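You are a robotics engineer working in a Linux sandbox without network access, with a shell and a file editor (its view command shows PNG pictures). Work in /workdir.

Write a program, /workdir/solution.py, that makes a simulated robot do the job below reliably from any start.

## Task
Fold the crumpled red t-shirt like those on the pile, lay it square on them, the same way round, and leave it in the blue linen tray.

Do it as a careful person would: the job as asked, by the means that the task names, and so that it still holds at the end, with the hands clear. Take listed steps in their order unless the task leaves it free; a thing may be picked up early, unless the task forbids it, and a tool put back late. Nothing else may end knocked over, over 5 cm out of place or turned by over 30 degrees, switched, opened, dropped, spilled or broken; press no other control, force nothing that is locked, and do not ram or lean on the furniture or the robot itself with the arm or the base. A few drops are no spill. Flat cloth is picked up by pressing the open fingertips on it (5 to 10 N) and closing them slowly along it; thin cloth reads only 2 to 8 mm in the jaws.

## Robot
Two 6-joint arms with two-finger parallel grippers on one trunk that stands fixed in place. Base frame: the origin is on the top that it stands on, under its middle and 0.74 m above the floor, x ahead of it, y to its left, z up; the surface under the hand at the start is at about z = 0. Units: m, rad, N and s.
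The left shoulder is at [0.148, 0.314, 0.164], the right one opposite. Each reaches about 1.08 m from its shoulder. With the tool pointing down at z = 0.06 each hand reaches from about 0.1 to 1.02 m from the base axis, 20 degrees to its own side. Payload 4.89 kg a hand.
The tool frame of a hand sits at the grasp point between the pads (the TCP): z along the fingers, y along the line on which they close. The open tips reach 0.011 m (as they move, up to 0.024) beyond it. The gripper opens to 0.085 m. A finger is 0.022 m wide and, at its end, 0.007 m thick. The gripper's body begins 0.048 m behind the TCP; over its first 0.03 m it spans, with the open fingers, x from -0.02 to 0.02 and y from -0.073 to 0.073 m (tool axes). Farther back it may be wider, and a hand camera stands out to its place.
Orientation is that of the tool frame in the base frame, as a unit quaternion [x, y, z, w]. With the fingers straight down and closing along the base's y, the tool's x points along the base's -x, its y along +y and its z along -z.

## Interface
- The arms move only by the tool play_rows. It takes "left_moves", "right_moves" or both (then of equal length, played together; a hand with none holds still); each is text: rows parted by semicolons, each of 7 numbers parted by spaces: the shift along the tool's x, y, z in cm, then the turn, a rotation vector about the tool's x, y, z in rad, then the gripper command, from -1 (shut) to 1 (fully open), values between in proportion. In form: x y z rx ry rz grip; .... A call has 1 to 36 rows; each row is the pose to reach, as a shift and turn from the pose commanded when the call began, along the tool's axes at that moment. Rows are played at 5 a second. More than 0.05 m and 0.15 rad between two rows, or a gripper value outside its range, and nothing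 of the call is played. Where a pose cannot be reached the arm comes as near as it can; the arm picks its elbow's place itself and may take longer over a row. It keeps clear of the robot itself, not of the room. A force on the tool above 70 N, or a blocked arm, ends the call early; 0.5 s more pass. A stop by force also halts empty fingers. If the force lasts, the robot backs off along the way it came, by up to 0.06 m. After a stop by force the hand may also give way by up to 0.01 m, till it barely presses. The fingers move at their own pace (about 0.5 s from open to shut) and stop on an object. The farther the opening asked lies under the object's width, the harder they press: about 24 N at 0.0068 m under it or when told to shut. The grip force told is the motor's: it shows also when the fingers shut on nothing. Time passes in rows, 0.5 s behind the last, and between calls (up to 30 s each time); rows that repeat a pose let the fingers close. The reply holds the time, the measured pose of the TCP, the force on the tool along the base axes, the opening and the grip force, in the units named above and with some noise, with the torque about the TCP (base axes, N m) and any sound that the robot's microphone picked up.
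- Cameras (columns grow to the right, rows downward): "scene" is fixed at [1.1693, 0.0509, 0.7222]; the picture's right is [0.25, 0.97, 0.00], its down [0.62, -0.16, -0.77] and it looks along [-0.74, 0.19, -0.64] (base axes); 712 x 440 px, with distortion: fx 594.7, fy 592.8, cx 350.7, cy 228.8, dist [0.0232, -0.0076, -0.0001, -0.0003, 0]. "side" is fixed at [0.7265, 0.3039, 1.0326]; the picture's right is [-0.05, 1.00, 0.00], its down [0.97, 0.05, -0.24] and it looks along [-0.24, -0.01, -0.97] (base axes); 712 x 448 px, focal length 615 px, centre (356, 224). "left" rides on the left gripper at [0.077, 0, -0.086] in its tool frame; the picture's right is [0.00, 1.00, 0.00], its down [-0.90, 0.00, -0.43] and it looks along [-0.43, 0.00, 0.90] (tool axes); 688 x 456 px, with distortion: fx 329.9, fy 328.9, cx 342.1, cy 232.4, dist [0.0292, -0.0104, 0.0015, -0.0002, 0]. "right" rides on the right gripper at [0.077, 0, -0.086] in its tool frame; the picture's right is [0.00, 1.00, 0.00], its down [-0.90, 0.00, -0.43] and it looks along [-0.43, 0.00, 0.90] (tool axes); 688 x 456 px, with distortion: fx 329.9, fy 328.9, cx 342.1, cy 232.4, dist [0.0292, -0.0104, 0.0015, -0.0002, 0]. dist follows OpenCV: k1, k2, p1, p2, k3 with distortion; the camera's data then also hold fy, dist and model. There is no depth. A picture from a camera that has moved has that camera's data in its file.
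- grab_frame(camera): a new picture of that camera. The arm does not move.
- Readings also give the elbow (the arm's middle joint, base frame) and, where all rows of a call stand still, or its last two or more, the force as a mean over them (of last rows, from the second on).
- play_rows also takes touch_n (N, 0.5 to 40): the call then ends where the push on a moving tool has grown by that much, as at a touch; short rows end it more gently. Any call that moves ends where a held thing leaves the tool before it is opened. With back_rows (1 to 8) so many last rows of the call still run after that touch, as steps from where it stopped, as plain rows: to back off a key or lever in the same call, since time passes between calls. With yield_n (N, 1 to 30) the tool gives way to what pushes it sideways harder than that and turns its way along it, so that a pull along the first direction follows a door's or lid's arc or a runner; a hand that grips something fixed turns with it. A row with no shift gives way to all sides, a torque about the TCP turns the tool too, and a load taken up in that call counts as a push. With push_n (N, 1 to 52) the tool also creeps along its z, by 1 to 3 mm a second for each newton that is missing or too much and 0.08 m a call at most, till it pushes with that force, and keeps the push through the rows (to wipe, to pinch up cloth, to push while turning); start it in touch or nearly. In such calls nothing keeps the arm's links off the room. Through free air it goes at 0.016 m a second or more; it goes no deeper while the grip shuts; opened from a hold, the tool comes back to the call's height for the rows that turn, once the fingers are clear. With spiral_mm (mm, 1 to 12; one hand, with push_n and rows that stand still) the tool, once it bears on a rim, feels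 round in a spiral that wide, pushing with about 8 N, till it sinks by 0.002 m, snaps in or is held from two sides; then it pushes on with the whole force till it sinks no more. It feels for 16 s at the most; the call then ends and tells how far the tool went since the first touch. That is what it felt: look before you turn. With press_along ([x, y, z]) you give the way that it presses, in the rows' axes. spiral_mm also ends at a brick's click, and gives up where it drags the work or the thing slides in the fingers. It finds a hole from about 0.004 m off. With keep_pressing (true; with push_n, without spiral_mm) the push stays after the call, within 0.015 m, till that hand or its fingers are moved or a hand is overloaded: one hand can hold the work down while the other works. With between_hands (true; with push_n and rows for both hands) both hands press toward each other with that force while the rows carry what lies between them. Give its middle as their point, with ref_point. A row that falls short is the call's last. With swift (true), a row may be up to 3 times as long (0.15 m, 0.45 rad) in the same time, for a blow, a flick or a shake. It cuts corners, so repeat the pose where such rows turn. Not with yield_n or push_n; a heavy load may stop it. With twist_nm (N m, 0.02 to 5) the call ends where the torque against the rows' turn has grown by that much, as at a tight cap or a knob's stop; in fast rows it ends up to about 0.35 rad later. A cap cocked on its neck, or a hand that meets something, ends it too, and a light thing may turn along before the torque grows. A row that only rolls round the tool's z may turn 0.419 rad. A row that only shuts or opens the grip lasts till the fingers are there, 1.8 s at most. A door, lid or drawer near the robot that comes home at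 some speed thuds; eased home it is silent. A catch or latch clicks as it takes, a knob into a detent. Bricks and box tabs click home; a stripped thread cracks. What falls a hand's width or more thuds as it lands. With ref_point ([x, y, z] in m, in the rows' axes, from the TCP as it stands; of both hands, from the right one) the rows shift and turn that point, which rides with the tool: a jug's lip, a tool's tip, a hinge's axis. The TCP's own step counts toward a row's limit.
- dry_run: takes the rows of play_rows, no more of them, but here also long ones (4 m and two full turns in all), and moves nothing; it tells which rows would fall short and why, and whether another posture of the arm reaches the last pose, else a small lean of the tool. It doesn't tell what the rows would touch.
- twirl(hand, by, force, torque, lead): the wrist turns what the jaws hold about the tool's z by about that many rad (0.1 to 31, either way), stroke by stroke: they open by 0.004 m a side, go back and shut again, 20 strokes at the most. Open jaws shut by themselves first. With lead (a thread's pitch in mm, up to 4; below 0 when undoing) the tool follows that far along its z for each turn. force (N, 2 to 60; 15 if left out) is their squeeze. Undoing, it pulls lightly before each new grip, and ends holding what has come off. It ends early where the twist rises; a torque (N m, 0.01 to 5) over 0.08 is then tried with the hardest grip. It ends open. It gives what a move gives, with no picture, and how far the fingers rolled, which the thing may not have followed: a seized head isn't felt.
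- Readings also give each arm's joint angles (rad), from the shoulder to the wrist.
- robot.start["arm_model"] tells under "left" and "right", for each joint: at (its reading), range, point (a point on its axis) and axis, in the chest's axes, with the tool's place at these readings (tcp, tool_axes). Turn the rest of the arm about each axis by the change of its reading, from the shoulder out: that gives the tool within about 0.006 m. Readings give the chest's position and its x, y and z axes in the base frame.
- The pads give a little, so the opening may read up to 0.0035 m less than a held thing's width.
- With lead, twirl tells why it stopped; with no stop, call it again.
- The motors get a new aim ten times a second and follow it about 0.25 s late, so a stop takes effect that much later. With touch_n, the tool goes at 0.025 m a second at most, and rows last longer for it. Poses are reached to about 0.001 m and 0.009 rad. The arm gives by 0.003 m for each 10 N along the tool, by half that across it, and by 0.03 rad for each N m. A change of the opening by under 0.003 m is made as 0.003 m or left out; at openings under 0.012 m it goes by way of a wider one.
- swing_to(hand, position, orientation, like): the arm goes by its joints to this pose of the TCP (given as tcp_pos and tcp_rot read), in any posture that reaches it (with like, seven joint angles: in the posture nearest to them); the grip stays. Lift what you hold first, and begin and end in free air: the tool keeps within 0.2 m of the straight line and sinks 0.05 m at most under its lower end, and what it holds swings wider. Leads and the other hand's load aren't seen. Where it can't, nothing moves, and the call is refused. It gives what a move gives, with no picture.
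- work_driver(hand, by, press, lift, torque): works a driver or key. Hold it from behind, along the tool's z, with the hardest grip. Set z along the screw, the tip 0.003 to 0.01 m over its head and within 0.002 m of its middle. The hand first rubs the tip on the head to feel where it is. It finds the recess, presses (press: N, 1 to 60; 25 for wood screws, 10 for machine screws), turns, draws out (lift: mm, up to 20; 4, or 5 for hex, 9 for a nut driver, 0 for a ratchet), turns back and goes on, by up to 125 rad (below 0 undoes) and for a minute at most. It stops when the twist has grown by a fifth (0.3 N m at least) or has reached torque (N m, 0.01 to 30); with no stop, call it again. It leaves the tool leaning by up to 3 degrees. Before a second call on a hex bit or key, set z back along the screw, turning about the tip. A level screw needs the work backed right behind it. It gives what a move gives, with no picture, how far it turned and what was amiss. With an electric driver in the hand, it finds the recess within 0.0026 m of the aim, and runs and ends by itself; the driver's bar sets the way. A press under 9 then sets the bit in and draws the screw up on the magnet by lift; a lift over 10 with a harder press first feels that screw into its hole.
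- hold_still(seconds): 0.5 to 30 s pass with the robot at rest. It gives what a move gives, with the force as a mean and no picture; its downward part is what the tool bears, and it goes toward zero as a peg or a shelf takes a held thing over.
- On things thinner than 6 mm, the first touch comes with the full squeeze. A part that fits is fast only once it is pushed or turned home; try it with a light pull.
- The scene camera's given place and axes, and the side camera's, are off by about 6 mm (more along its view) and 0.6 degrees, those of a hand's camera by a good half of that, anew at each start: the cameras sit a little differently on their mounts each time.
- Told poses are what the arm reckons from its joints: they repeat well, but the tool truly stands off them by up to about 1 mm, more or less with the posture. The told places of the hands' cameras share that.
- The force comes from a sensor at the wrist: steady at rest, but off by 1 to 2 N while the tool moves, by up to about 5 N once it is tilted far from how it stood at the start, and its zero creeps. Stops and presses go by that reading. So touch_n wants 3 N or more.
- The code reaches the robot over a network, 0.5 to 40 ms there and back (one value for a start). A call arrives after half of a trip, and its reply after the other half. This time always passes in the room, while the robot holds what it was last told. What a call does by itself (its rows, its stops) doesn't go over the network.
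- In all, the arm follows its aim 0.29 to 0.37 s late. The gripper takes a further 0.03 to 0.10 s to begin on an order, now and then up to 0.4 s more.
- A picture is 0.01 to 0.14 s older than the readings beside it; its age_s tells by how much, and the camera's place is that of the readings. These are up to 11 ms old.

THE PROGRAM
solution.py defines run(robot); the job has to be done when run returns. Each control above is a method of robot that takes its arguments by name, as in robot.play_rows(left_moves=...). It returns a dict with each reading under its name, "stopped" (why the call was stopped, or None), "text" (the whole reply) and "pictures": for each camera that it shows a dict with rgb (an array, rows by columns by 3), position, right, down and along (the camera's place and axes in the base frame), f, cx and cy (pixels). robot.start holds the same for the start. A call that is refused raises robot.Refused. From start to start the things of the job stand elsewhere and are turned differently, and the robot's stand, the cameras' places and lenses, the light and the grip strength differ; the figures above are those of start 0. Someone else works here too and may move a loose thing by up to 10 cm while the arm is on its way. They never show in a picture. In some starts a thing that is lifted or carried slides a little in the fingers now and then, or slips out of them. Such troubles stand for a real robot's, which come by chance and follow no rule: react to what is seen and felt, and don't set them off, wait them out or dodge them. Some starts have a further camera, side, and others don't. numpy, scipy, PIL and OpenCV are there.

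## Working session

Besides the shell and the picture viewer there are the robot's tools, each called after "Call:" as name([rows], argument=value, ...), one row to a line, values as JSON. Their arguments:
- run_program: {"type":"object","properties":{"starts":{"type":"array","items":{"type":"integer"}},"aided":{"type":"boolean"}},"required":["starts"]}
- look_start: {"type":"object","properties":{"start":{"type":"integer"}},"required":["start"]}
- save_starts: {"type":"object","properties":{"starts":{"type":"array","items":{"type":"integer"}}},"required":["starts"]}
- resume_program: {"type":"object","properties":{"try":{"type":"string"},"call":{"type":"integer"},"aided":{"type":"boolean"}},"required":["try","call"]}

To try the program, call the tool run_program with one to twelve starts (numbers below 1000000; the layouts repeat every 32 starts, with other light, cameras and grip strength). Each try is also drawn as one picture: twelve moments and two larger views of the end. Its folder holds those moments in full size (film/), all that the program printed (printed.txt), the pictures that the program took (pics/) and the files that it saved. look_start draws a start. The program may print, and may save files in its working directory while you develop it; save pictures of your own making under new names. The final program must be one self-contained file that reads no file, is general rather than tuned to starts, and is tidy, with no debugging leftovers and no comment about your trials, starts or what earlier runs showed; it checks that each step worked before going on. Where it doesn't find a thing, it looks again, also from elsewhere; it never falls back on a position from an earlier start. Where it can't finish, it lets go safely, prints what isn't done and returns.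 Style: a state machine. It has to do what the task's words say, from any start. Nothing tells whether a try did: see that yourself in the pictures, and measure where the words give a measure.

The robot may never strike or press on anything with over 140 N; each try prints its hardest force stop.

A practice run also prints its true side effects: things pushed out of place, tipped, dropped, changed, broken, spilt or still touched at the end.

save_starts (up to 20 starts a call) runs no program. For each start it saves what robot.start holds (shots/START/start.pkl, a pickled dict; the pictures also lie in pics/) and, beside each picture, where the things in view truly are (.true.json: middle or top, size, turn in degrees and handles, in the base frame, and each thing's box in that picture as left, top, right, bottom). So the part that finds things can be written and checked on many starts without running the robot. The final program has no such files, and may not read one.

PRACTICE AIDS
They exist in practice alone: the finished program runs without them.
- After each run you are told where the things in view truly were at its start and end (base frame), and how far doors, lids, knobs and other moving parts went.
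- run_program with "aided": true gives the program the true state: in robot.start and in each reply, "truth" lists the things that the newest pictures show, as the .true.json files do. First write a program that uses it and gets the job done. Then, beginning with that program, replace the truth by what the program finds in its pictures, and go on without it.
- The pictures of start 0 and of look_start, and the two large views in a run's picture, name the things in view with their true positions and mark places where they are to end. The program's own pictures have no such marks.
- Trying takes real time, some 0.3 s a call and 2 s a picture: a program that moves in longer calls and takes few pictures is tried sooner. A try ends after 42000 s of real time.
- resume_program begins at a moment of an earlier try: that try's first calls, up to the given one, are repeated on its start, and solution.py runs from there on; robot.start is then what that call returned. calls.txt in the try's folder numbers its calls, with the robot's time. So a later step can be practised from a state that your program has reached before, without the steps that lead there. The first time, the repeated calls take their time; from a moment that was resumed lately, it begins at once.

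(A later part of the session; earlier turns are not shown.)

```bash
cd /workdir; sed -n 380,700p src/c_job.py; cat src/dev.py; cat real.sh build.sh
```

```text
            self.room.tray = tray
        return True

    def pinch_and_carry(self, approach, carry):
        self.arms.follow(approach)
        self.arms.pinch(HANDS)
        self.arms.follow(carry)
        self.arms.release()

    def stretch(self, limit):
        """Moves the hands apart until the cloth between them is taut; returns their distance."""
        points = {hand: self.arms.point(hand) for hand in HANDS}
        line = points["left"] - points["right"]
        wide = spaced((points["left"] + points["right"])[:2] / 2, bearing(line), limit, points["left"][2])
        self.arms.follow(self.arms.plan([pair_step(0.05, **wide)])[1][0], touch_n=4)
        return length(self.arms.point("left") - self.arms.point("right"))

    def lay(self, options):
        """Lays the hanging shirt out in the first of some placements that the arms can serve."""
        points = {hand: self.arms.point(hand) for hand in HANDS}
        for _, layout, frame in sorted(options, key=lambda option: option[0])[:25]:
            try:
                leg = self.arms.plan(lay_steps(points, layout, frame))[1][0]
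            except NoWay:
                continue
            self.arms.follow(leg)
            self.laid = np.array([self.arms.point(hand)[:2] for hand in HANDS])
            self.expected = frame.world(layout.cover.mean(0))
            self.arms.release()
            return
        raise NoWay("there is no room to lay the shirt out")

    def folding_goal(self, frames):
        return np.minimum(*[fold_effort(frames, side, self.room, self.dock) for side in (-1, 1)])

    def open_goal(self, frames):
        """The cost of a place where the shirt is only spread: its corners should lie where hands can take them."""
        return 6 + sum(np.minimum(ramp(self.room.free(frames.world(place)), 0.05, 0), 2) for place, _ in CORNERS.values())

    def move_tray(self, target):
        """Pushes the tray with the left hand's fingertips until its middle is at a place."""
        for _ in range(5):
            views = self.see_tray()
            tray = self.room.tray
            error = tray.local(target)
            if np.abs(error).max() < 0.022:
                return views
            axis = int(np.abs(error).argmax())
            approach, sink, push = self.first_way(push_ways(tray, axis, error[axis]), period=2 * PI,
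                                                  room=self.room.for_pushing())
            self.arms.follow(approach)
            if self.arms.follow(sink, touch_n=6):
                self.arms.go(Step(SLOW, {"left": self.arms.here("left", self.arms.backward("left", 0.12))}),
                             room=self.room.for_pushing())
                continue
            self.arms.follow(push)
            self.room.tray = tray.moved(np.eye(2)[axis] * error[axis])
        raise Trouble("the tray does not go where it is pushed")

    # ------------------------------------------------------------ states

    def survey(self):
        """Finds the table, the tray and the pile."""
        views = self.look_around(np.array([0.45, 0.05]), 0.72, 0.24)
        try:
            self.room.tray = find_tray(views)[0]
        except Trouble:
            views += self.look_around(np.array([0.3, 0.3])) + self.look_around(np.array([0.6, -0.2]))
            self.room.tray = find_tray(views)[0]
        above = self.see_tray()
        self.pile = find_pile(above, self.room.tray)
        self.room.tray = self.home = Frame(self.room.tray.origin, wrap(2 * self.room.tray.angle, 2 * self.pile.angle) / 2)
        self.room.table, self.room.table_half = find_table(views + above, self.home)
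        docks = [self.home.moved([0, -shift]) for shift in np.arange(0, 0.4, 0.02)]
        self.dock = next((dock for dock in docks if drape_effort(dock) < 1), docks[-1])
        try:
            self.expected = Cloth(views + above, self.room).centre
        except Trouble:
            pass
        return self.make_room

    def make_room(self):
        """Pushes the tray back if the table is too small to fold the shirt beside it."""
        tray, choices = self.room.tray, []
        layout = flat_layout({"left": ("hem", -1), "right": ("sleeve", -1)})
        for back in (0, 0.3, 0.35, 0.4):
            self.room.tray = self.home.moved([-back, 0])
            if not back or self.room.on_table(self.room.tray.world([-0.1, 0])) > 0:
                found = placements(layout, self.room, self.folding_goal)
                choices.append((found[0][0] + 10 * back if found else 99 - back, back))
        self.room.tray = tray
        self.parking = self.home.world([-min(choices)[1], 0])
        if length(tray.origin - self.parking) > 0.05:
            self.move_tray(self.parking)
        return self.assess

    def assess(self):
        """Looks how the shirt lies and chooses what to do with it."""
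        cloth = self.see_cloth()
        laid, self.laid = self.laid, None
        self.shirt, likeness = cloth.match(OUTLINE, np.arange(12) * PI / 6) if cloth.area > 0.2 else (None, 0)
        if likeness > 0.8:
            self.corners = {name: cloth.grasp_near(self.shirt.world(place), self.shirt.angle + way, 0.1)
                            for name, (place, way) in CORNERS.items()}
            flat = likeness > 0.87 and cloth.shortfall(self.shirt, BODY[np.abs(BODY[:, 1]) < SIDE_FOLD]) < 0.025
            if flat and not cloth.face_up:
                for self.side in sorted((-1, 1), key=lambda side: fold_effort(self.shirt, side, self.room, self.dock)):
                    if self.can_fold(self.side):
                        return self.fold_side
        else:
            self.corners = cloth.as_laid(laid) if laid is not None else {}
        return self.spread if len(self.corners) > 1 else self.pull_out

    def pull_out(self):
        """Pinches a tip of the heap and lifts it."""
        if self.cloth.area < 0.12:
            self.see_cloth(0.5, 0.13)
        tips = [(self.cloth.grasp_near(tip, way, 0.01), way) for tip, way in self.cloth.tips()]
        tips = [(place, way) for place, way in tips if self.room.free(place) > 0.01]
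        for (place, way), hand in itertools.product(tips[self.misses % 3:] + tips, HANDS):
            down = [Step(speed, {hand: Aim([*place, z], way, AJAR, BOTH_TIPS_DOWN)})
                    for speed, z in [(FAST, 0.15), (0.25, 0.03), (0.08, 0.003)]]
            down[0].aims[OTHER[hand]] = rest_aim(OTHER[hand])
            rise = [Step(CARRY, {hand: Aim([*(place + self.cloth.centre) / 2, 0.3], way, SHUT)})]
            try:
                approach, rise = self.arms.plan(down, rise, twists=(0, -0.5, 0.5, -1, 1))[1]
            except NoWay:
                continue
            self.arms.follow(approach)
            self.arms.pinch([hand])
            self.holder, self.trailings = hand, 0
            self.arms.follow(rise)
            return self.trail
        raise NoWay("no tip of the shirt is in reach")

    def trail(self):
        """Hangs the shirt from one hand and trails it on the table, so that its lowest corner ends farthest off."""
        arms, hand = self.arms, self.holder
        for line in trail_lines(hand, self.room):
            yaw = bearing(line.world([0.3, 0]) - BASES[hand][:2])
            steps = [Step(CARRY, {hand: Aim([*line.world([x, 0]), z], yaw, SHUT)}, pause)
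                     for x, z, pause in [(-0.08, 0.82, 0.6), (0.3, 0.52, 0), (0.6, 0.3, 0), (0.7, 0.27, 0)]]
            steps[0].aims[OTHER[hand]] = rest_aim(OTHER[hand])
            try:
                leg = arms.plan(steps, twists=(0, -0.8, 0.8, PI / 2), loose=[hand])[1][0]
            except NoWay:
                continue
            arms.follow(leg)
            self.line = line
            self.trailings += 1
            return self.take_far_end
        raise NoWay("there is no room to trail the shirt")

    def take_far_end(self):
        """Takes the trailing end with the free hand and stretches the shirt between the hands."""
        arms, line, hand = self.arms, self.line, OTHER[self.holder]
        cloth = Cloth(self.look({hand: line.world([0.16, 0])}, 0.6, keep=[self.holder]), self.room)
        tip = cloth.rim[(cloth.rim @ line.x).argmin()]
        if sample(cloth.clear, tip - 0.02 * line.x) < 0.5:
            raise Trouble("the shirt's far end is not in sight")
        held = {self.holder: arms.point(self.holder), hand: np.array([*cloth.grasp_near(tip, line.angle + PI, 0.01), 0])}
        span = min(length(held["left"] - held["right"]) - 0.03, 0.68)
        down = [Step(step.speed, {hand: step.aims[hand]}) for step in descent(held)]
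        hang = swing(held, spaced(HANG_PLACE, PI / 2, span, 0), [(0.3, 0.38), (1, 0.62)])
        approach, hang = arms.plan(down, hang, twists=(0, -0.8, 0.8, PI / 2), loose=[self.holder])[1]
        arms.follow(approach)
        arms.pinch([hand])
        arms.follow(hang)
        self.span = self.stretch(0.82) - 0.015
        if self.span > DIAGONAL or self.trailings > 2:
            return self.lay_open
        arms.go(pair_step(CARRY, **spaced(HANG_PLACE, PI / 2, 0.3, 0.7)))
        arms.release([self.holder], rise=0)
        self.holder = hand
        return self.trail

    def lay_open(self):
        """Lays the shirt down from the two corners by which it is stretched."""
        def goal(frames):
            far = [frames.world([-0.45, y]) for y in (-0.13, 0.13)]
            return sum(2 * np.minimum(ramp(self.room.free(point), 0.05, -0.1), 1) for point in far)

        self.holds.append("diagonal")
        self.lay([(cost, layout, frame) for layout in rough_layouts(self.span)
                  for cost, frame in placements(layout, self.room, goal)])
        return self.assess

    def spread(self):
        """Takes the shirt by the hem or by one side and draws it flat, on its face where it can be folded."""
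        cloth, arms = self.cloth, self.arms
        places = {name: p for name, p in self.corners.items() if p is not None and self.room.free(p) > 0.008}
        options = []
        for names, mirror in itertools.product(itertools.permutations(places, 2), (1, -1)):
            (kind, side), (other_kind, other_side) = names
            hold = "side" if side == other_side else "hem" if kind == other_kind == "hem" else None
            points = dict(zip(HANDS, (places[name] for name in names)))
            cost = effort(**points) + 3 * self.holds[-2:].count(hold)
            if hold and cost < np.inf:
                layout = flat_layout({hand: (kind, side * mirror) for hand, (kind, side) in zip(HANDS, names)})
                found = placements(layout, self.room, self.folding_goal) if cloth.face_up == (mirror < 0) else []
                found = found or [(c + 10, f) for c, f in placements(layout, self.room, self.open_goal)]
                options += [(cost + c + 0.1 * rank, hold, points, layout, found)
                            for rank, (c, _) in enumerate(found[:1])]
        for _, hold, points, layout, found in sorted(options, key=lambda option: option[0]):
            span = length(layout.ends["left"] - layout.ends["right"])
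            hanging = spaced(HANG_PLACE, PI / 2, min(span, length(points["left"] - points["right"])) - 0.02, 0)
            hang = swing(points, hanging, [(0.3, 0.3), (1, depth_of(layout) + 0.08)])
            for _, frame in found[:12:3]:
                try:
                    approach, hang, _ = arms.plan(descent(points), hang, lay_steps(hanging, layout, frame),
                                                  twists=(0, -0.7, 0.7, PI / 2))[1]
                except NoWay:
                    continue
                arms.follow(approach)
                arms.pinch(HANDS)
                arms.follow(hang)
                self.holds.append(hold)
                taut = self.stretch(span + 0.06)
                if taut < span:
                    middle = sum(layout.ends.values()) / 2
                    layout = layout._replace(ends={hand: middle + (end - middle) * (taut - 0.01) / span
                                                   for hand, end in layout.ends.items()})
                self.lay([(cost, layout, frame) for cost, frame in found])
                return self.assess
        return self.pull_out

    def fold_side(self):
        """Folds one sleeve and side in over the back."""
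        self.pinch_and_carry(*self.plan_side_fold(self.side))
        return self.fold_across

    def fold_across(self):
        """Brings the hem up to the shoulders."""
        cloth, side = self.see_cloth(), self.side
        self.shirt, likeness = cloth.match(folded_outline(side, 0), [self.shirt.angle])
        if likeness < 0.88:
            raise Trouble("the side is not folded in neatly")
        shirt = self.shirt
        top = 0.55 + max(cloth.edge(shirt, (0.55, y), (1, 0)) for y in (-0.065, 0.065))
        edge = side * cloth.edge(shirt, (0.05, 0), (0, side))
        places = []
        for y in (edge - side * INSET, hem_places(side)[1, 1]):
            places.append(np.array([0.12 - cloth.edge(shirt, (0.12, y), (-1, 0)) + INSET, y]))
        self.pinch_and_carry(*self.plan_cross_fold(places, top - 2 * PILE_HALF[0]))
        self.expected = shirt.world([0.49, -side * 0.08])
        return self.measure

    def measure(self):
        """Checks the half folded shirt and finds the ends of its folded side."""
        cloth, side = self.see_cloth(0.55, 0.13), self.side
        self.shirt, likeness = cloth.match(folded_outline(side, CROSS_FOLD), [self.shirt.angle])
        shirt = self.shirt
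        top = 0.55 + max(cloth.edge(shirt, (0.55, y), (1, 0)) for y in (-0.065, 0.065))
        folds = [0.45 - cloth.edge(shirt, (0.45, y), (-1, 0)) for y in (side * 0.1, -side * 0.1)]
        if likeness < 0.8:
            raise Trouble("the hem is not folded up neatly")
        ends = [top - 0.085, folds[0] + 0.018]
        widths = [cloth.edge(shirt, (x, 0), (0, side)) for x in (ends[0], ends[1] + 0.02)]
        self.grasps = [shirt.world([x, side * (width - 0.012)]) for x, width in zip(ends, widths)]
        self.beyond = top - ends[0] - (ends[1] - np.mean(folds))
        return self.fetch_tray

    def fetch_tray(self):
        """Brings the tray to where both hands can reach across it."""
        self.pile = find_pile(self.move_tray(self.dock.origin), self.room.tray)
        return self.drape

    def drape(self):
        """Lifts the shirt by its folded side and lets it down on the pile."""
        self.pinch_and_carry(*self.plan_drape(self.grasps, self.side, self.pile, self.beyond))
        return self.check

    def check(self):
        """Looks whether the shirt lies square on the pile."""
        self.look({"left": self.pile.origin}, 0.6)
        return self.finish

    def finish(self):
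        """Puts the tray back and takes the hands away."""
        if length(self.room.tray.origin - self.home.origin) > 0.022:
            self.move_tray(self.home.origin)
        self.arms.go(Step(FAST, {hand: rest_aim(hand) for hand in HANDS}), period=2 * PI)
        return None

    def recover(self):
        """Puts down what the hands still hold and begins again with a look."""
        arms = self.arms
        self.misses += 1
        self.laid = None
        if arms.holding and max(arms.point(hand)[2] for hand in arms.holding) > 0.15:
            hand = max(arms.holding, key=lambda h: arms.point(h)[2])
            free = OTHER[hand]
            arms.release([free], rise=0)
            cost = reach_effort(hand, PLACES.origin, 0.6) - 20 * self.room.free(PLACES.origin)
            self.expected = PLACES.origin[cost.argmin()]
            route = [(*arms.point(hand)[:2], 0.6), (*self.expected, 0.65), (*self.expected, 0.16)]
            steps = [Step(CARRY, {hand: Aim(point, arms.pose[hand][YAW], SHUT)}) for point in route]
            steps[0].aims[free] = rest_aim(free)
            arms.go(*steps)
        arms.release()
        return self.make_room if self.room.table is not None else self.survey


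def run(robot):
    job = Job(robot)
    state = job.survey
    for _ in range(80):
        try:
            state = state()
        except Trouble as trouble:
            print(f"{state.__name__}: {trouble}")
            if job.misses >= 12:
                break
            state = job.recover
        if state is None:
            return
    print("not done: the shirt is not folded on the pile")


# ================================================================ development wrapper
import time as _time, pickle as _pickle, os as _os, traceback as _tb
DEV = dict(stop=None, resume=None, max_miss=1, states=30)
class _Log:
    f=None; n=0; t0=_time.time(); dir='.'; robot=None; calls=0; clock=0
def _say(*a):
    m=' '.join(str(x) for x in a)
    if _Log.f is None: _Log.f=open(_Log.dir+'/log.txt','a')
    _Log.f.write(f'{_time.time()-_Log.t0:5.0f}s t={_Log.clock:5.1f} #{_Log.calls} {m}\n'); _Log.f.flush()
def _r(v,n=3): return np.round(np.asarray(v,float),n).tolist()
def _fr(f): return f'({f.origin[0]:.3f},{f.origin[1]:.3f},{math.degrees(f.angle):.1f})'
class _Spy:
    def __init__(s,r): s.r=r; s.start=r.start; s.Refused=r.Refused
    def __getattr__(s,name):
        def call(**k):
            o=getattr(s.r,name)(**k); _Log.calls+=1; _Log.clock=o.get('clock',_Log.clock)
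            if name!='grab_frame':
                m=name[:4]+' '+','.join(a for a in k if 'moves' not in a and a!='swift')
                for h in HANDS: m+=f" | {_r(o[h+'_tcp_pos'])} F{_r(o[h+'_force'],1)} g{o[h+'_finger_gap']}"
                if o['stopped']: m+=' STOP '+o['stopped'][:80]
                for l in o['text'].split('\n'):
                    if 'reach' in l or 'sound' in l or 'heard' in l: m+='\n      ! '+l[:220]
                _say(' ',m)
                if DEV.get('film') and name=='play_rows' and min(o['left_finger_gap'],o['right_finger_gap'])<0.02 and 'push_n' not in k:
                    f=s.r.grab_frame(camera='scene'); _Log.calls+=1; cv2.imwrite(f"{_Log.dir}/c{_Log.calls:03d}_{_last.get('state','')}.jpg",(255*(f['pictures']['scene']['rgb'][:,:,::-1]/255.)**0.7).astype(np.uint8),[1,85])
            for t in o.get('truth',None) or []:
                if name=='grab_frame' and t['name']=='red staff t-shirt' and 'neck' in t and t['neck']!=getattr(s,'neck',0): s.neck=t['neck']; _say('    truth open',t['lies_open'],'neck',t['neck'],'own',t['own_corners'],'top',t['top_z'])
            return o
        return call
def _px(p): return ((np.asarray(p)[...,:2]-CORNER)/CELL)[...,::-1].round().astype(np.int32)
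_last={}
def _show(tag,views=None,z=0.006,lines=(),dots=(),mask=None):
    views=views or _last['views']; im=np.zeros((*GRID.shape[:2],3),np.float32); n=np.zeros(GRID.shape[:2],np.float32)
    for v in views: c,k=v.from_above(z); im+=c*k[...,None]; n+=k
    im=(np.clip(im/np.maximum(n,1)[...,None]*0.9,0,1)**0.75*255).astype(np.uint8)
    if mask is not None: cv2.drawContours(im,cv2.findContours(mask.astype(np.uint8),0,1)[0],-1,(255,255,0),1)
    for l in lines: cv2.polylines(im,[_px(l)],True,(0,255,255),1)
    for d in dots:
        if d is not None: cv2.circle(im,tuple(map(int,_px(d))),3,(0,255,0),-1)
    im=np.ascontiguousarray(im[::-1,::-1][70:520,100:660]); cv2.putText(im,tag,(4,16),0,0.55,(255,128,0),2); _Log.n+=1
    cv2.imwrite(f'{_Log.dir}/d{_Log.n:02d}_{tag.split()[0]}.jpg',im[:,:,::-1],[1,88])
def _wrap(owner,name,after):
    f=getattr(owner,name) if not isinstance(owner,dict) else owner[name]
    def g(*a,**k):
        o=f(*a,**k); after(o,*a,**k); return o
    g.__name__=name
    if isinstance(owner,dict): owner[name]=g
    else: setattr(owner,name,g)
def _cloth(o,s,views,room): _last.update(views=list(views),cloth=s,room=room,lines=[],dots=[],tag=''); _say(f'  cloth area {s.area:.3f} hidden {s.hidden:.4f} up {s.face_up} at {_r(s.centre)}')
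def _match(o,s,outline,angles): _last['lines'].append(o[0].world(outline)); _last['tag']+=f' {o[1]:.2f}'; _say(f'  match {_fr(o[0])} iou {o[1]:.3f}')
def _laid(o,s,ends): _last['dots']+=list(o.values()); _say('  as_laid',{k:v is not None and _r(v) for k,v in o.items()})
def _flush(tag):
    if _last.get('cloth') is not None and _last.get('tag') is not None:
        r=_last['room']; _show(tag+_last['tag'],lines=_last['lines']+[r.table.world(box(r.table_half)),r.tray.world(box(TRAY_HALF))],dots=_last['dots'],mask=_last['cloth'].mask); _last['tag']=None
def _pinch(s,hands,*a,**k):
    if _last.get('dots') is not None: _last['dots']+=[s.point(h) for h in hands]
    _flush(_last.get('state','')); return _pinch0(s,hands,*a,**k)
_pinch0=Arms.pinch; Arms.pinch=_pinch
_c0=Cloth.__init__
def _c1(s,*a): _flush(_last.get('state','')) if _last.get('lines') else None; _c0(s,*a); _cloth(None,s,*a)
Cloth.__init__=_c1
def _tagged(f):
    def g(*a,**k):
        if _last.get('tag') is None: _last['tag']=''
        return f(*a,**k)
    return g
def _dbl(o,s,ends):
    _say(f'  doubled iou {o[0]:.3f}')
    if o[1] is not None: _last['tag']+=f' d{o[0]:.2f}'; q=o[1].local(np.vstack([np.linspace(a,b,8) for a,b in zip(OUTLINE,np.roll(OUTLINE,-1,0))])); q[:,1]=abs(q[:,1]); _last['lines']=[o[2].world(q)]
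_wrap(Cloth,'doubled',_tagged(_dbl)); _wrap(Cloth,'match',_tagged(_match)); _wrap(Cloth,'as_laid',_laid)
_wrap(Cloth,'shortfall',lambda o,*a:_say(f'  shortfall {o:.3f}')); _wrap(Cloth,'edge',lambda o,s,f,p,w:_say(f'  edge from {_r(p)} way {w}: {o:.3f}'))
_wrap(globals(),'find_tray',lambda o,v:_say('  tray',_fr(o[0]),f'seen {o[1]:.2f}'))
_wrap(globals(),'find_pile',lambda o,v,t:(_say('  pile',_fr(o)),_show('pile',v,PILE_TOP,[o.world(PILE_OUTLINE)])))
_wrap(globals(),'find_table',lambda o,v,t:(_say('  table',_fr(o[0]),_r(o[1])),_show('table',v,0,[o[0].world(box(o[1])),t.world(box(TRAY_HALF))])))
_wrap(Job,'look',lambda o,*a,**k:_last.update(seen=o))
def run(robot):
    robot=_Spy(robot); job=Job(robot); state=job.survey
    if DEV['resume']:
        c=np.array(robot.start['left_tcp_pos']+robot.start['right_tcp_pos']); import glob
        S=[_pickle.load(open(f,'rb')) for p in DEV['resume'] for f in glob.glob(p)]; S=min(S,key=lambda d:np.abs(d['at']-c).max())
        F=lambda v:Frame(*v[1:]) if isinstance(v,tuple) and v[:1]==('F',) else v
        job.__dict__.update({k:F(v) for k,v in S['job'].items()}); job.room.__dict__.update({k:F(v) for k,v in S['room'].items()})
        job.arms.pose=S['pose']; job.arms.holding=S['holding']; job.arms.read(robot.start); state=getattr(job,S['state']); _Log.calls=S['calls']
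        if S['cloth']: job.cloth=Cloth.__new__(Cloth); job.cloth.__dict__.update(S['cloth']); job.cloth.evidence=1.0*job.cloth.mask-job.cloth.clear
    DEV.get('setup',lambda j:None)(job)
    for _ in range(DEV['states']):
        name=state.__name__; _say('STATE',name); _last['state']=name
        P=lambda d:{k:('F',v.origin,v.angle) if isinstance(v,Frame) else v for k,v in d.items() if k not in('robot','room','arms','cloth')}
        o=job.arms.reply
        _pickle.dump(dict(at=np.array(list(o['left_tcp_pos'])+list(o['right_tcp_pos'])),job=P(job.__dict__),room=P(job.room.__dict__),pose=job.arms.pose,holding=job.arms.holding,state=name,calls=_Log.calls,
                          cloth=job.cloth and {k:v for k,v in job.cloth.__dict__.items() if k!='evidence'}),open(f'{_Log.dir}/s{_Log.calls:03d}_{name}.pkl','wb'))
        if name==DEV['stop']: break
        try:
            state=state()
            if name=='check': _show('check',_last['seen'],0.06,[job.pile.world(PILE_OUTLINE)])
        except Trouble as t:
            _say('TROUBLE',name,t)
            if job.misses>=DEV['max_miss']: break
            state=job.recover
        except Exception: _say(_tb.format_exc()); break
        if state is None: break
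    _flush('end'); _say('END'); _Log.f.close(); _Log.f=None
#!/bin/sh
# real.sh "DEV options" [extra src]
cd /workdir; o=$1; shift; ./build.sh "$@"; cp devsol.py solution.py; echo "DEV.update($o)" >> solution.py
#!/bin/sh
cd /workdir/src; cat a_arms.py b_eyes.py c_job.py > /workdir/final.py; cat /workdir/final.py dev.py "$@" > /workdir/devsol.py
```

```bash
cd /workdir; ls runs/007_start22; cut -c1-230 runs/007_start22/log.txt | tail -75
```

```text
c015_pull_out.jpg
c017_trail.jpg
c019_take_far_end.jpg
c022_take_far_end.jpg
c025_take_far_end.jpg
c027_take_far_end.jpg
c029_take_far_end.jpg
c031_take_far_end.jpg
c033_trail.jpg
c035_take_far_end.jpg
c038_take_far_end.jpg
c041_take_far_end.jpg
c043_take_far_end.jpg
c045_lay_open.jpg
c053_pull_out.jpg
c055_trail.jpg
c057_take_far_end.jpg
c060_take_far_end.jpg
c063_take_far_end.jpg
c065_take_far_end.jpg
c067_lay_open.jpg
c075_spread.jpg
c077_spread.jpg
c079_spread.jpg
c081_recover.jpg
c083_recover.jpg
c094_pull_out.jpg
c096_trail.jpg
c098_take_far_end.jpg
c101_take_far_end.jpg
c104_take_far_end.jpg
c106_take_far_end.jpg
calls.txt
d01_pile.jpg
d02_table.jpg
d03_pull_out.jpg
d04_take_far_end.jpg
d05_take_far_end.jpg
d06_pull_out.jpg
d07_take_far_end.jpg
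d08_spread.jpg
d09_pull_out.jpg
d10_take_far_end.jpg
film
film.png
log.txt
pics
printed.txt
s000_survey.pkl
s005_assess.pkl
s005_make_room.pkl
s008_pull_out.pkl
s015_trail.pkl
s017_take_far_end.pkl
s031_trail.pkl
s033_take_far_end.pkl
s043_lay_open.pkl
s046_assess.pkl
s049_pull_out.pkl
s053_trail.pkl
s055_take_far_end.pkl
s065_lay_open.pkl
s068_assess.pkl
s071_spread.pkl
s079_recover.pkl
s084_assess.pkl
s084_make_room.pkl
s087_pull_out.pkl
s094_trail.pkl
s096_take_far_end.pkl
solution.py
 1439s t= 55.9 #33 STATE take_far_end
 1486s t= 57.8 #34   play  | [0.355, -0.057, 0.499] F[0.2, -0.4, 0.1] g0.0852 | [0.625, -0.58, 0.292] F[-0.3, 0.7, -0.8] g0.0024
 1490s t= 57.8 #36     truth open 0.34 neck [0.375, -0.119, 0.003] own [[0.431, -0.444, 0.013], [0.605, -0.589, 0.272], [0.468, -0.303, 0.001], [0.296, -0.019, 0.012]] top 0.28
 1490s t= 57.8 #36   cloth area 0.078 hidden 0.0024 up False at [0.44, -0.179]
 1613s t= 62.0 #37   play  | [0.307, -0.041, 0.025] F[0.0, 0.2, 1.2] g0.0428 | [0.626, -0.58, 0.292] F[-0.5, 0.2, -1.1] g0.0024
 1874s t= 68.3 #39   play push_n | [0.307, -0.042, 0.027] F[0.7, -0.2, 7.0] g0.0053 | [0.626, -0.58, 0.292] F[-0.6, 0.5, -1.1] g0.0024
 1976s t= 71.4 #40   play  | [0.473, 0.325, 0.64] F[0.0, -0.6, -1.8] g0.0036 | [0.472, -0.327, 0.64] F[-0.7, 0.3, 0.1] g0.0024
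 2091s t= 75.5 #42   play touch_n | [0.473, 0.408, 0.64] F[0.3, -4.1, -1.9] g0.0036 | [0.472, -0.411, 0.64] F[-0.4, 3.6, 0.3] g0.0024
 2093s t= 75.5 #43 STATE lay_open
 2266s t= 81.1 #44   play  | [0.349, 0.241, 0.03] F[1.0, -0.5, 3.1] g0.0036 | [0.354, -0.549, 0.031] F[0.4, 2.1, 0.7] g0.002
 2378s t= 84.1 #46   play  | [0.35, 0.242, 0.138] F[-0.2, 0.6, -1.4] g0.0423 | [0.354, -0.549, 0.14] F[-0.5, 0.1, -1.8] g0.042
 2378s t= 84.1 #46 STATE assess
 2393s t= 87.2 #47   play  | [0.551, 0.077, 0.579] F[-0.1, -0.7, -0.2] g0.084 | [0.55, -0.378, 0.579] F[-0.6, 0.0, -0.5] g0.0836
 2396s t= 87.2 #48     truth open 0.65 neck [0.659, 0.08, 0.002] own [[0.607, -0.215, 0.002], [0.33, -0.528, 0.006], [0.79, -0.272, 0.009], [0.327, 0.257, 0.008]] top 0.026
 2397s t= 87.2 #49   cloth area 0.222 hidden 0.0004 up True at [0.52, -0.111]
 2397s t= 87.2 #49   match (0.976,-0.107,176.4) iou 0.662
 2397s t= 87.2 #49   doubled iou 0.000
 2397s t= 87.2 #49   as_laid {}
 2397s t= 87.2 #49 STATE pull_out
 2431s t= 91.3 #50   play  | [0.341, -0.502, 0.024] F[0.8, -1.4, 7.9] g0.044 | [0.401, -0.42, 0.445] F[0.2, 0.2, 0.0] g0.0836
 2516s t= 93.6 #51   play push_n | [0.34, -0.502, 0.026] F[-0.5, -1.8, 9.5] g0.0036 | [0.401, -0.42, 0.445] F[0.0, 0.2, -0.2] g0.0836
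 2592s t= 95.7 #52   play  | [0.439, -0.304, 0.312] F[-0.4, -1.3, -0.8] g0.0032 | [0.4, -0.42, 0.446] F[0.0, 0.0, -0.6] g0.0836
 2594s t= 95.7 #53 STATE trail
 2801s t=102.5 #54   play  | [0.875, 0.255, 0.293] F[0.2, -0.5, -0.9] g0.0032 | [0.4, -0.42, 0.446] F[0.0, 0.2, -0.8] g0.0836
 2803s t=102.5 #55 STATE take_far_end
 2855s t=104.4 #56   play  | [0.875, 0.255, 0.292] F[0.1, -0.3, -0.7] g0.0032 | [0.413, -0.076, 0.499] F[-0.2, 0.3, -0.9] g0.0836
 2859s t=104.4 #58     truth open 0.29 neck [0.461, -0.006, 0.015] own [[0.692, 0.055, 0.042], [0.875, 0.259, 0.264], [0.579, 0.098, 0.012], [0.373, 0.08, 0.001]] top 0.295
 2859s t=104.4 #58   cloth area 0.087 hidden 0.0004 up False at [0.605, 0.084]
 2966s t=108.0 #59   play  | [0.875, 0.255, 0.292] F[0.4, -0.2, -0.7] g0.0032 | [0.412, 0.028, 0.026] F[-0.4, 0.3, 1.0] g0.0428
 3180s t=114.3 #61   play push_n | [0.875, 0.255, 0.292] F[0.3, -0.2, -0.7] g0.0032 | [0.412, 0.028, 0.027] F[0.4, 0.1, 6.7] g0.0044
 3282s t=117.5 #62   play  | [0.474, 0.271, 0.642] F[0.4, 0.3, -1.8] g0.0027 | [0.473, -0.282, 0.637] F[-0.2, 0.5, 0.1] g0.0041
 3429s t=122.6 #64   play touch_n | [0.474, 0.37, 0.642] F[0.1, -3.0, -1.8] g0.0027 | [0.472, -0.381, 0.641] F[0.0, 3.7, 0.4] g0.0041 STOP stopped in row 12 (left hand): the force on the tool changed by as much as was a
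 3430s t=122.6 #65 STATE lay_open
 3618s t=128.3 #66   play  | [0.242, 0.15, 0.031] F[1.4, -0.5, 7.6] g0.0027 | [0.369, -0.568, 0.03] F[1.1, 2.0, 4.6] g0.0041
 3698s t=131.2 #68   play  | [0.241, 0.151, 0.139] F[-0.2, -0.1, -0.4] g0.0428 | [0.368, -0.569, 0.139] F[-0.3, 0.0, -1.7] g0.0428
 3698s t=131.2 #68 STATE assess
 3717s t=134.5 #69   play  | [0.5, 0.051, 0.579] F[-0.1, -0.2, 0.3] g0.0852 | [0.501, -0.402, 0.579] F[-0.4, 0.4, -0.8] g0.0852
 3718s t=134.5 #70     truth open 0.62 neck [0.602, -0.398, 0.002] own [[0.394, -0.21, 0.011], [0.227, 0.147, 0.009], [0.691, -0.031, 0.009], [0.397, -0.569, 0.004]] top 0.048
 3719s t=134.5 #71   cloth area 0.212 hidden 0.0000 up False at [0.445, -0.198]
 3720s t=134.5 #71   match (0.080,-0.023,-29.8) iou 0.618
 3720s t=134.5 #71   doubled iou 0.915
 3720s t=134.5 #71   as_laid {('hem', 1): [0.234, 0.155], ('sleeve', 1): [0.675, -0.025], ('sleeve', -1): [0.367, -0.556]}
 3720s t=134.5 #71 STATE spread
 3750s t=140.3 #72   play  | [0.238, 0.151, 0.025] F[-0.9, 0.9, 4.0] g0.0423 | [0.674, -0.022, 0.026] F[0.1, 0.4, 0.2] g0.0428
 3833s t=143.1 #73   play push_n | [0.239, 0.151, 0.027] F[0.2, 0.0, 1.2] g0.0041 | [0.675, -0.023, 0.027] F[-0.7, 0.5, 7.1] g0.0032
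 3925s t=145.9 #74   play  | [0.472, 0.234, 0.676] F[0.6, -1.0, -1.5] g0.0036 | [0.472, -0.228, 0.675] F[-0.1, 0.5, 0.1] g0.0032
 4022s t=149.2 #76   play touch_n | [0.472, 0.286, 0.676] F[0.7, -3.9, -1.8] g0.0036 | [0.472, -0.28, 0.676] F[0.1, 3.6, 0.3] g0.0032 STOP stopped in row 7 (right hand): the force on the tool changed by as much as was a
 4207s t=154.5 #78   play  | [0.098, -0.075, 0.288] F[-0.8, 0.1, -0.4] g0.0 | [0.536, -0.347, 0.359] F[-0.2, 0.3, -1.0] g0.0027 STOP stopped in row 22 (left hand): the held thing left the tool; the commanded pose 
 4209s t=154.5 #79 TROUBLE spread the cloth slipped out of the left hand
 4209s t=154.5 #79 STATE recover
 4255s t=156.4 #80   play  | [0.097, -0.075, 0.288] F[-0.4, 0.3, -0.2] g0.042 | [0.536, -0.346, 0.359] F[-0.7, -0.2, -1.2] g0.0027
 4403s t=161.5 #82   play  | [0.399, 0.42, 0.445] F[-0.3, -0.1, -0.5] g0.0848 | [0.474, -0.175, 0.182] F[0.2, 0.0, -0.4] g0.0027
 4501s t=163.6 #84   play  | [0.399, 0.42, 0.555] F[0.1, 0.6, -0.7] g0.0428 | [0.475, -0.175, 0.292] F[-0.4, 0.1, -0.5] g0.0428
 4501s t=163.6 #84 STATE make_room
 4501s t=163.6 #84 STATE assess
 4544s t=165.8 #85   play  | [0.475, 0.051, 0.579] F[0.0, 0.3, 0.6] g0.0852 | [0.474, -0.401, 0.58] F[-0.6, 0.3, -0.7] g0.0852
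 4545s t=165.8 #86     truth open 0.17 neck [0.527, -0.154, 0.043] own [[0.347, -0.133, 0.003], [0.555, -0.108, 0.015], [0.509, -0.164, 0.137], [0.405, -0.269, 0.001]] top 0.144
 4547s t=165.8 #87   cloth area 0.053 hidden 0.0000 up False at [0.436, -0.173]
 4547s t=165.8 #87 STATE pull_out
 4554s t=167.4 #88   play  | [0.436, 0.012, 0.4] F[0.2, -0.4, 0.1] g0.0852 | [0.437, -0.36, 0.4] F[-0.5, 0.0, -0.3] g0.0852
 4557s t=167.4 #90   cloth area 0.055 hidden 0.0000 up False at [0.437, -0.171]
 4600s t=170.8 #91   play  | [0.514, -0.04, 0.025] F[-0.4, -0.1, 4.3] g0.0428 | [0.406, -0.42, 0.445] F[-0.7, 0.5, -1.8] g0.0852
 4913s t=177.1 #92   play push_n | [0.514, -0.04, 0.027] F[-0.7, 1.4, 7.4] g0.0065 | [0.406, -0.42, 0.445] F[-0.6, 0.3, -1.9] g0.0852
 4988s t=178.8 #93   play  | [0.475, -0.105, 0.32] F[0.1, 0.4, -1.1] g0.0053 | [0.407, -0.42, 0.444] F[-0.5, 0.0, -1.6] g0.0852
 4990s t=178.8 #94 STATE trail
 5210s t=185.5 #95   play  | [0.875, 0.256, 0.29] F[-0.8, -0.2, -0.7] g0.0032 | [0.407, -0.42, 0.445] F[-0.4, 0.2, -1.8] g0.0852
 5212s t=185.5 #96 STATE take_far_end
 5274s t=187.6 #97   play  | [0.875, 0.256, 0.289] F[-0.6, -0.4, -0.4] g0.0032 | [0.412, -0.076, 0.499] F[-0.2, 0.0, -0.5] g0.0852
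 5278s t=187.6 #99     truth open 0.25 neck [0.635, 0.029, 0.004] own [[0.717, 0.135, 0.001], [0.87, 0.224, 0.141], [0.678, 0.082, 0.024], [0.363, 0.069, 0.003]] top 0.28
 5278s t=187.6 #99   cloth area 0.072 hidden 0.0004 up False at [0.608, 0.123]
 5369s t=190.8 #100   play  | [0.875, 0.255, 0.289] F[-0.6, -0.5, -0.6] g0.0032 | [0.372, 0.086, 0.026] F[-0.3, 0.4, 0.5] g0.0428
 5580s t=197.1 #102   play push_n | [0.875, 0.255, 0.289] F[-0.5, -0.3, -0.9] g0.0032 | [0.372, 0.087, 0.027] F[0.5, 0.2, 6.4] g0.0044
 5696s t=200.5 #103   play  | [0.473, 0.275, 0.641] F[0.1, 0.4, -2.1] g0.0032 | [0.471, -0.285, 0.638] F[0.0, 0.5, 0.2] g0.0041
 5816s t=205.2 #105   play touch_n | [0.474, 0.365, 0.64] F[-0.1, -2.0, -2.1] g0.0032 | [0.47, -0.375, 0.641] F[0.4, 3.7, 0.8] g0.0041 STOP stopped in row 11 (left hand): the force on the tool changed by as much as was a
 5818s t=205.2 #106 END
```

```bash
cd /workdir; ls runs/007_start1; cut -c1-200 runs/007_start1/log.txt | sed -n 15,85p; cat tools/dm.py
```

```text
c015_pull_out.jpg
c017_trail.jpg
c019_take_far_end.jpg
c022_take_far_end.jpg
c025_take_far_end.jpg
c027_take_far_end.jpg
c029_take_far_end.jpg
c031_take_far_end.jpg
c033_trail.jpg
c035_take_far_end.jpg
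c038_take_far_end.jpg
c041_take_far_end.jpg
c043_take_far_end.jpg
c045_lay_open.jpg
c053_spread.jpg
c055_spread.jpg
c057_spread.jpg
c059_recover.jpg
c061_recover.jpg
c072_pull_out.jpg
c074_trail.jpg
c076_take_far_end.jpg
c079_take_far_end.jpg
c082_take_far_end.jpg
c084_take_far_end.jpg
c086_take_far_end.jpg
c088_take_far_end.jpg
c090_trail.jpg
c092_take_far_end.jpg
c095_take_far_end.jpg
c098_take_far_end.jpg
c100_take_far_end.jpg
c102_lay_open.jpg
calls.txt
d01_pile.jpg
d02_table.jpg
d03_pull_out.jpg
d04_take_far_end.jpg
d05_take_far_end.jpg
d06_spread.jpg
d07_pull_out.jpg
d08_take_far_end.jpg
d09_take_far_end.jpg
d10_end.jpg
film
film.png
log.txt
pics
printed.txt
s000_survey.pkl
s005_assess.pkl
s005_make_room.pkl
s008_pull_out.pkl
s015_trail.pkl
s017_take_far_end.pkl
s031_trail.pkl
s033_take_far_end.pkl
s043_lay_open.pkl
s046_assess.pkl
s049_spread.pkl
s057_recover.pkl
s062_assess.pkl
s062_make_room.pkl
s065_pull_out.pkl
s072_trail.pkl
s074_take_far_end.pkl
s088_trail.pkl
s090_take_far_end.pkl
s100_lay_open.pkl
s103_assess.pkl
s106_spread.pkl
solution.py
   40s t=  9.5 #9   play  | [0.576, 0.224, 0.399] F[0.4, 0.2, 0.5] g0.0851 | [0.576, -0.15, 0.4] F[-0.4, -0.5, 0.5] g0.0851
   43s t=  9.5 #11   cloth area 0.045 hidden 0.0000 up True at [0.575, 0.037]
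   92s t= 13.0 #12   play  | [0.679, -0.006, 0.027] F[-0.5, 0.2, 6.2] g0.0428 | [0.4, -0.42, 0.445] F[0.2, 0.0, 0.1] g0.0851
  366s t= 19.3 #13   play push_n | [0.68, -0.006, 0.029] F[-0.1, -0.6, 7.3] g0.0065 | [0.4, -0.42, 0.445] F[0.0, 0.2, 0.1] g0.0851
  427s t= 21.0 #14   play  | [0.626, 0.016, 0.32] F[0.1, 0.1, -1.3] g0.0059 | [0.4, -0.42, 0.446] F[-0.1, -0.3, 0.3] g0.0851
  430s t= 21.0 #15 STATE trail
  672s t= 27.9 #16   play  | [0.724, 0.461, 0.292] F[-0.3, -0.2, -0.8] g0.0043 | [0.401, -0.42, 0.446] F[-0.1, -0.2, 0.1] g0.0851
  676s t= 27.9 #17 STATE take_far_end
  751s t= 29.9 #18   play  | [0.724, 0.461, 0.292] F[-0.5, -0.2, -0.5] g0.0043 | [0.376, -0.01, 0.5] F[-0.7, -0.5, 0.7] g0.0851
  758s t= 29.9 #20     truth open 0.2 neck [0.583, 0.265, 0.042] own [[0.736, 0.445, 0.266], [0.575, 0.254, 0.035], [0.351, 0.18, 0.001], [0.715, 0.414, 0.173]] top 0.287
  758s t= 29.9 #20   cloth area 0.025 hidden 0.0028 up False at [0.446, 0.238]
  893s t= 33.8 #21   play  | [0.724, 0.461, 0.292] F[-0.1, -0.2, -0.8] g0.0043 | [0.346, 0.192, 0.026] F[-0.5, -0.8, 2.9] g0.0432
 1024s t= 36.8 #23   play push_n | [0.724, 0.461, 0.292] F[-0.2, -0.2, -0.7] g0.0043 | [0.346, 0.193, 0.028] F[0.6, 0.1, 7.8] g0.0043
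 1132s t= 40.1 #24   play  | [0.473, 0.253, 0.64] F[0.3, -0.3, -0.6] g0.004 | [0.477, -0.253, 0.638] F[0.2, 0.2, -0.2] g0.0043
 1283s t= 44.4 #26   play touch_n | [0.472, 0.332, 0.64] F[0.3, -3.8, -0.6] g0.004 | [0.478, -0.333, 0.639] F[0.7, 3.2, 0.1] g0.0043 STOP stopped in row 10 (left hand): the force on the tool changed b
 1352s t= 46.1 #28   play  | [0.468, 0.151, 0.718] F[0.2, -0.3, -1.1] g0.0036 | [0.468, -0.15, 0.718] F[0.7, -1.0, 0.2] g0.0043
 1411s t= 48.3 #30   play  | [0.468, 0.151, 0.718] F[0.1, 0.2, 0.1] g0.0428 | [0.467, -0.15, 0.718] F[0.7, -0.9, -0.5] g0.0043
 1413s t= 48.3 #31 STATE trail
 1660s t= 55.3 #32   play  | [0.4, 0.42, 0.446] F[0.4, 0.0, 0.0] g0.0851 | [0.726, -0.461, 0.294] F[-0.5, -0.3, -0.3] g0.004
 1664s t= 55.3 #33 STATE take_far_end
 1746s t= 57.2 #34   play  | [0.376, 0.008, 0.498] F[-0.3, -0.1, 0.2] g0.0851 | [0.726, -0.461, 0.293] F[-0.6, -0.1, -0.2] g0.004
 1752s t= 57.2 #36     truth open 0.21 neck [0.705, -0.377, 0.04] own [[0.352, 0.007, 0.011], [0.51, -0.288, 0.005], [0.726, -0.462, 0.263], [0.529, -0.075, 0.001]] top 0.286
 1753s t= 57.2 #36   cloth area 0.042 hidden 0.0017 up False at [0.498, -0.159]
 1922s t= 61.3 #37   play  | [0.37, -0.019, 0.025] F[-0.2, -0.2, 1.6] g0.0428 | [0.726, -0.461, 0.294] F[-0.3, -0.2, -0.2] g0.004
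 2150s t= 67.7 #39   play push_n | [0.371, -0.02, 0.027] F[0.3, -1.0, 7.2] g0.0052 | [0.726, -0.461, 0.294] F[-0.5, -0.5, -0.2] g0.004
 2287s t= 71.4 #40   play  | [0.473, 0.299, 0.638] F[-0.2, -0.7, -1.0] g0.0052 | [0.476, -0.298, 0.64] F[0.6, 0.0, -0.3] g0.004
 2467s t= 76.6 #42   play touch_n | [0.473, 0.4, 0.639] F[0.1, -2.9, -0.5] g0.0049 | [0.475, -0.399, 0.639] F[0.3, 2.1, -0.2] g0.004 STOP stopped in row 12 (right hand): the force on the tool changed 
 2470s t= 76.6 #43 STATE lay_open
 2672s t= 82.2 #44   play  | [0.346, 0.441, 0.028] F[1.1, -1.3, 0.8] g0.0036 | [0.355, -0.336, 0.032] F[1.9, 0.9, 6.9] g0.0036
 2765s t= 84.9 #46   play  | [0.346, 0.442, 0.138] F[0.4, -0.8, -0.4] g0.0425 | [0.356, -0.336, 0.139] F[-0.4, -0.2, -0.3] g0.0428
 2765s t= 84.9 #46 STATE assess
 2776s t= 88.2 #47   play  | [0.552, 0.276, 0.58] F[0.3, -0.4, 0.0] g0.0832 | [0.55, -0.174, 0.578] F[-0.5, -0.5, 0.0] g0.0841
 2779s t= 88.2 #48     truth open 0.55 neck [0.576, -0.197, 0.002] own [[0.34, 0.445, 0.013], [0.626, 0.123, 0.001], [0.363, -0.334, 0.002], [0.741, 0.141, 0.001]] top 0.025
 2780s t= 88.2 #49   cloth area 0.182 hidden 0.0002 up True at [0.49, 0.01]
 2781s t= 88.2 #49   doubled iou 0.872
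 2781s t= 88.2 #49   as_laid {('hem', 1): [0.354, 0.41], ('sleeve', 1): [0.725, 0.151], ('sleeve', -1): [0.353, -0.338]}
 2781s t= 88.2 #49 STATE spread
 2821s t= 96.8 #50   play  | [0.359, 0.409, 0.027] F[-1.6, -1.7, 12.5] g0.0432 | [0.727, 0.147, 0.026] F[-0.4, -0.5, 2.9] g0.0425
 2887s t= 99.0 #51   play push_n | [0.359, 0.408, 0.029] F[-1.0, -1.5, 11.1] g0.0029 | [0.727, 0.147, 0.027] F[0.0, 0.3, 6.6] g0.0029
 3015s t=103.1 #52   play  | [0.471, 0.216, 0.677] F[0.1, -0.7, -0.6] g0.0029 | [0.476, -0.22, 0.677] F[0.0, 0.1, -0.3] g0.0029
 3110s t=106.8 #54   play touch_n | [0.471, 0.278, 0.677] F[-0.1, -3.3, -0.7] g0.0029 | [0.476, -0.282, 0.677] F[0.4, 2.8, -0.2] g0.0029 STOP stopped in row 8 (right hand): the force on the tool chang
 3316s t=112.7 #56   play  | [0.425, 0.503, 0.267] F[-0.1, -0.7, -0.3] g0.0023 | [0.155, 0.046, 0.332] F[-0.3, -0.1, 0.3] g0.0 STOP stopped in row 24 (right hand): the held thing left the tool; the co
 3319s t=112.7 #57 TROUBLE spread the cloth slipped out of the right hand
 3319s t=112.7 #57 STATE recover
 3378s t=114.9 #58   play  | [0.425, 0.503, 0.267] F[0.1, -0.9, -0.2] g0.0023 | [0.155, 0.046, 0.332] F[-0.4, -0.2, 0.2] g0.0428
 3560s t=121.1 #60   play  | [0.419, -0.071, 0.182] F[-0.1, -0.5, 0.2] g0.0023 | [0.401, -0.42, 0.445] F[-0.1, -0.1, 0.2] g0.0851
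 3628s t=123.0 #62   play  | [0.419, -0.071, 0.293] F[-0.2, -0.4, -0.1] g0.0425 | [0.4, -0.42, 0.555] F[0.2, 0.1, -0.5] g0.0425
 3628s t=123.0 #62 STATE make_room
 3628s t=123.0 #62 STATE assess
 3648s t=126.2 #63   play  | [0.425, 0.151, 0.579] F[0.2, -0.7, -0.1] g0.0851 | [0.425, -0.302, 0.578] F[-0.4, -0.2, 0.2] g0.0851
 3650s t=126.2 #64     truth open 0.18 neck [0.436, -0.02, 0.008] own [[0.393, -0.08, 0.098], [0.389, -0.193, 0.057], [0.463, 0.148, 0.006], [0.432, -0.187, 0.001]] top 0.136
 3651s t=126.2 #65   cloth area 0.055 hidden 0.0000 up False at [0.409, -0.032]
 3651s t=126.2 #65 STATE pull_out
 3657s t=128.6 #66   play  | [0.409, 0.155, 0.399] F[0.3, -0.7, 0.3] g0.0851 | [0.408, -0.218, 0.399] F[-0.2, -0.3, 0.7] g0.0851
 3660s t=128.6 #68   cloth area 0.058 hidden 0.0000 up False at [0.409, -0.035]
 3718s t=133.5 #69   play  | [0.334, -0.025, 0.029] F[-0.1, -0.3, 10.6] g0.0412 | [0.4, -0.42, 0.445] F[0.1, 0.4, -0.1] g0.0851
 3824s t=136.5 #70   play push_n | [0.334, -0.025, 0.031] F[0.1, -0.3, 6.6] g0.0032 | [0.4, -0.42, 0.445] F[0.0, 0.3, 0.0] g0.0851
 3878s t=138.1 #71   play  | [0.375, -0.029, 0.319] F[-0.2, -0.5, -1.3] g0.0029 | [0.399, -0.42, 0.445] F[0.6, 0.2, 0.1] g0.0851
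 3881s t=138.1 #72 STATE trail
 4040s t=144.6 #73   play  | [0.723, 0.463, 0.292] F[-0.4, -0.5, -0.5] g0.0029 | [0.4, -0.42, 0.446] F[0.1, -0.2, -0.1] g0.0851
 4042s t=144.6 #74 STATE take_far_end
 4097s t=146.7 #75   play  | [0.723, 0.462, 0.292] F[-0.3, -0.9, -0.7] g0.0029 | [0.378, -0.008, 0.498] F[0.4, -0.6, 0.5] g0.0851
 4103s t=146.7 #77     truth open 0.23 neck [0.658, 0.372, 0.027] own [[0.562, 0.116, 0.002], [0.495, 0.263, 0.002], [0.729, 0.378, 0.011], [0.53, 0.289, 0.028]] top 0.284
 4103s t=146.7 #77   cloth area 0.041 hidden 0.0021 up False at [0.552, 0.177]
 4208s t=150.7 #78   play  | [0.723, 0.462, 0.292] F[-0.5, -0.8, -0.7] g0.0029 | [0.498, 0.054, 0.026] F[0.3, -0.3, 1.1] g0.0428
 4433s t=157.1 #80   play push_n | [0.723, 0.462, 0.292] F[-0.5, -1.0, -0.6] g0.0029 | [0.499, 0.054, 0.026] F[0.7, 0.0, 6.5] g0.0049
 4551s t=159.9 #81   play  | [0.471, 0.255, 0.64] F[0.0, -0.3, -0.8] g0.0029 | [0.474, -0.253, 0.638] F[0.4, 0.2, -0.4] g0.0043
 4694s t=164.3 #83   play touch_n | [0.471, 0.335, 0.64] F[0.1, -3.8, -0.5] g0.0029 | [0.474, -0.333, 0.639] F[0.4, 2.8, 0.0] g0.0043 STOP stopped in row 10 (left hand): the force on the tool changed 
 4754s t=166.0 #85   play  | [0.467, 0.151, 0.718] F[-0.4, -0.4, -0.5] g0.0029 | [0.468, -0.151, 0.719] F[1.1, -1.0, 0.3] g0.0043
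 4818s t=168.2 #87   play  | [0.467, 0.151, 0.719] F[-0.1, -0.4, 0.5] g0.0428 | [0.468, -0.151, 0.718] F[0.7, -1.3, -0.5] g0.0043
 4820s t=168.2 #88 STATE trail
import sys,glob,cv2,numpy as np
# dm.py cols width files...  montage without gamma
import os; sys.argv=sys.argv[:3]+[f for f in sys.argv[3:] if os.path.exists(f)]
cols,w=int(sys.argv[1]),int(sys.argv[2]); ims=[cv2.imread(f) for f in sys.argv[3:]]; h=int(w*ims[0].shape[0]/ims[0].shape[1])
ims=[cv2.resize(i,(w,h),interpolation=cv2.INTER_AREA) for i in ims]
for i,f in zip(ims,sys.argv[3:]): cv2.putText(i,f.split('/')[-2].split('start')[-1]+' '+f.split('/')[-1][:3],(3,h-5),0,0.42,(0,255,255),1)
ims+=[ims[0]*0]*(-len(ims)%cols)
cv2.imwrite('/workdir/view/o.jpg',np.vstack([np.hstack(ims[i:i+cols]) for i in range(0,len(ims),cols)]),[1,88])
```

```bash
cd /workdir; rm -f view/o.jpg; python3 tools/dm.py 3 600 runs/007_start22/c07[579]*.jpg runs/007_start1/c05[357]*.jpg; grep -n "left the tool" -r runs/007_start22/calls.txt | head -3; sed -n 76,80p runs/007_start22/calls.txt | cut -c1-2500; tail -20 runs/007_start22/printed.txt | cut -c1-400
```

```text
76 149.2 s play_rows
77 149.2 s grab_frame
78 154.5 s play_rows
79 154.5 s grab_frame
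80 156.4 s play_rows
```

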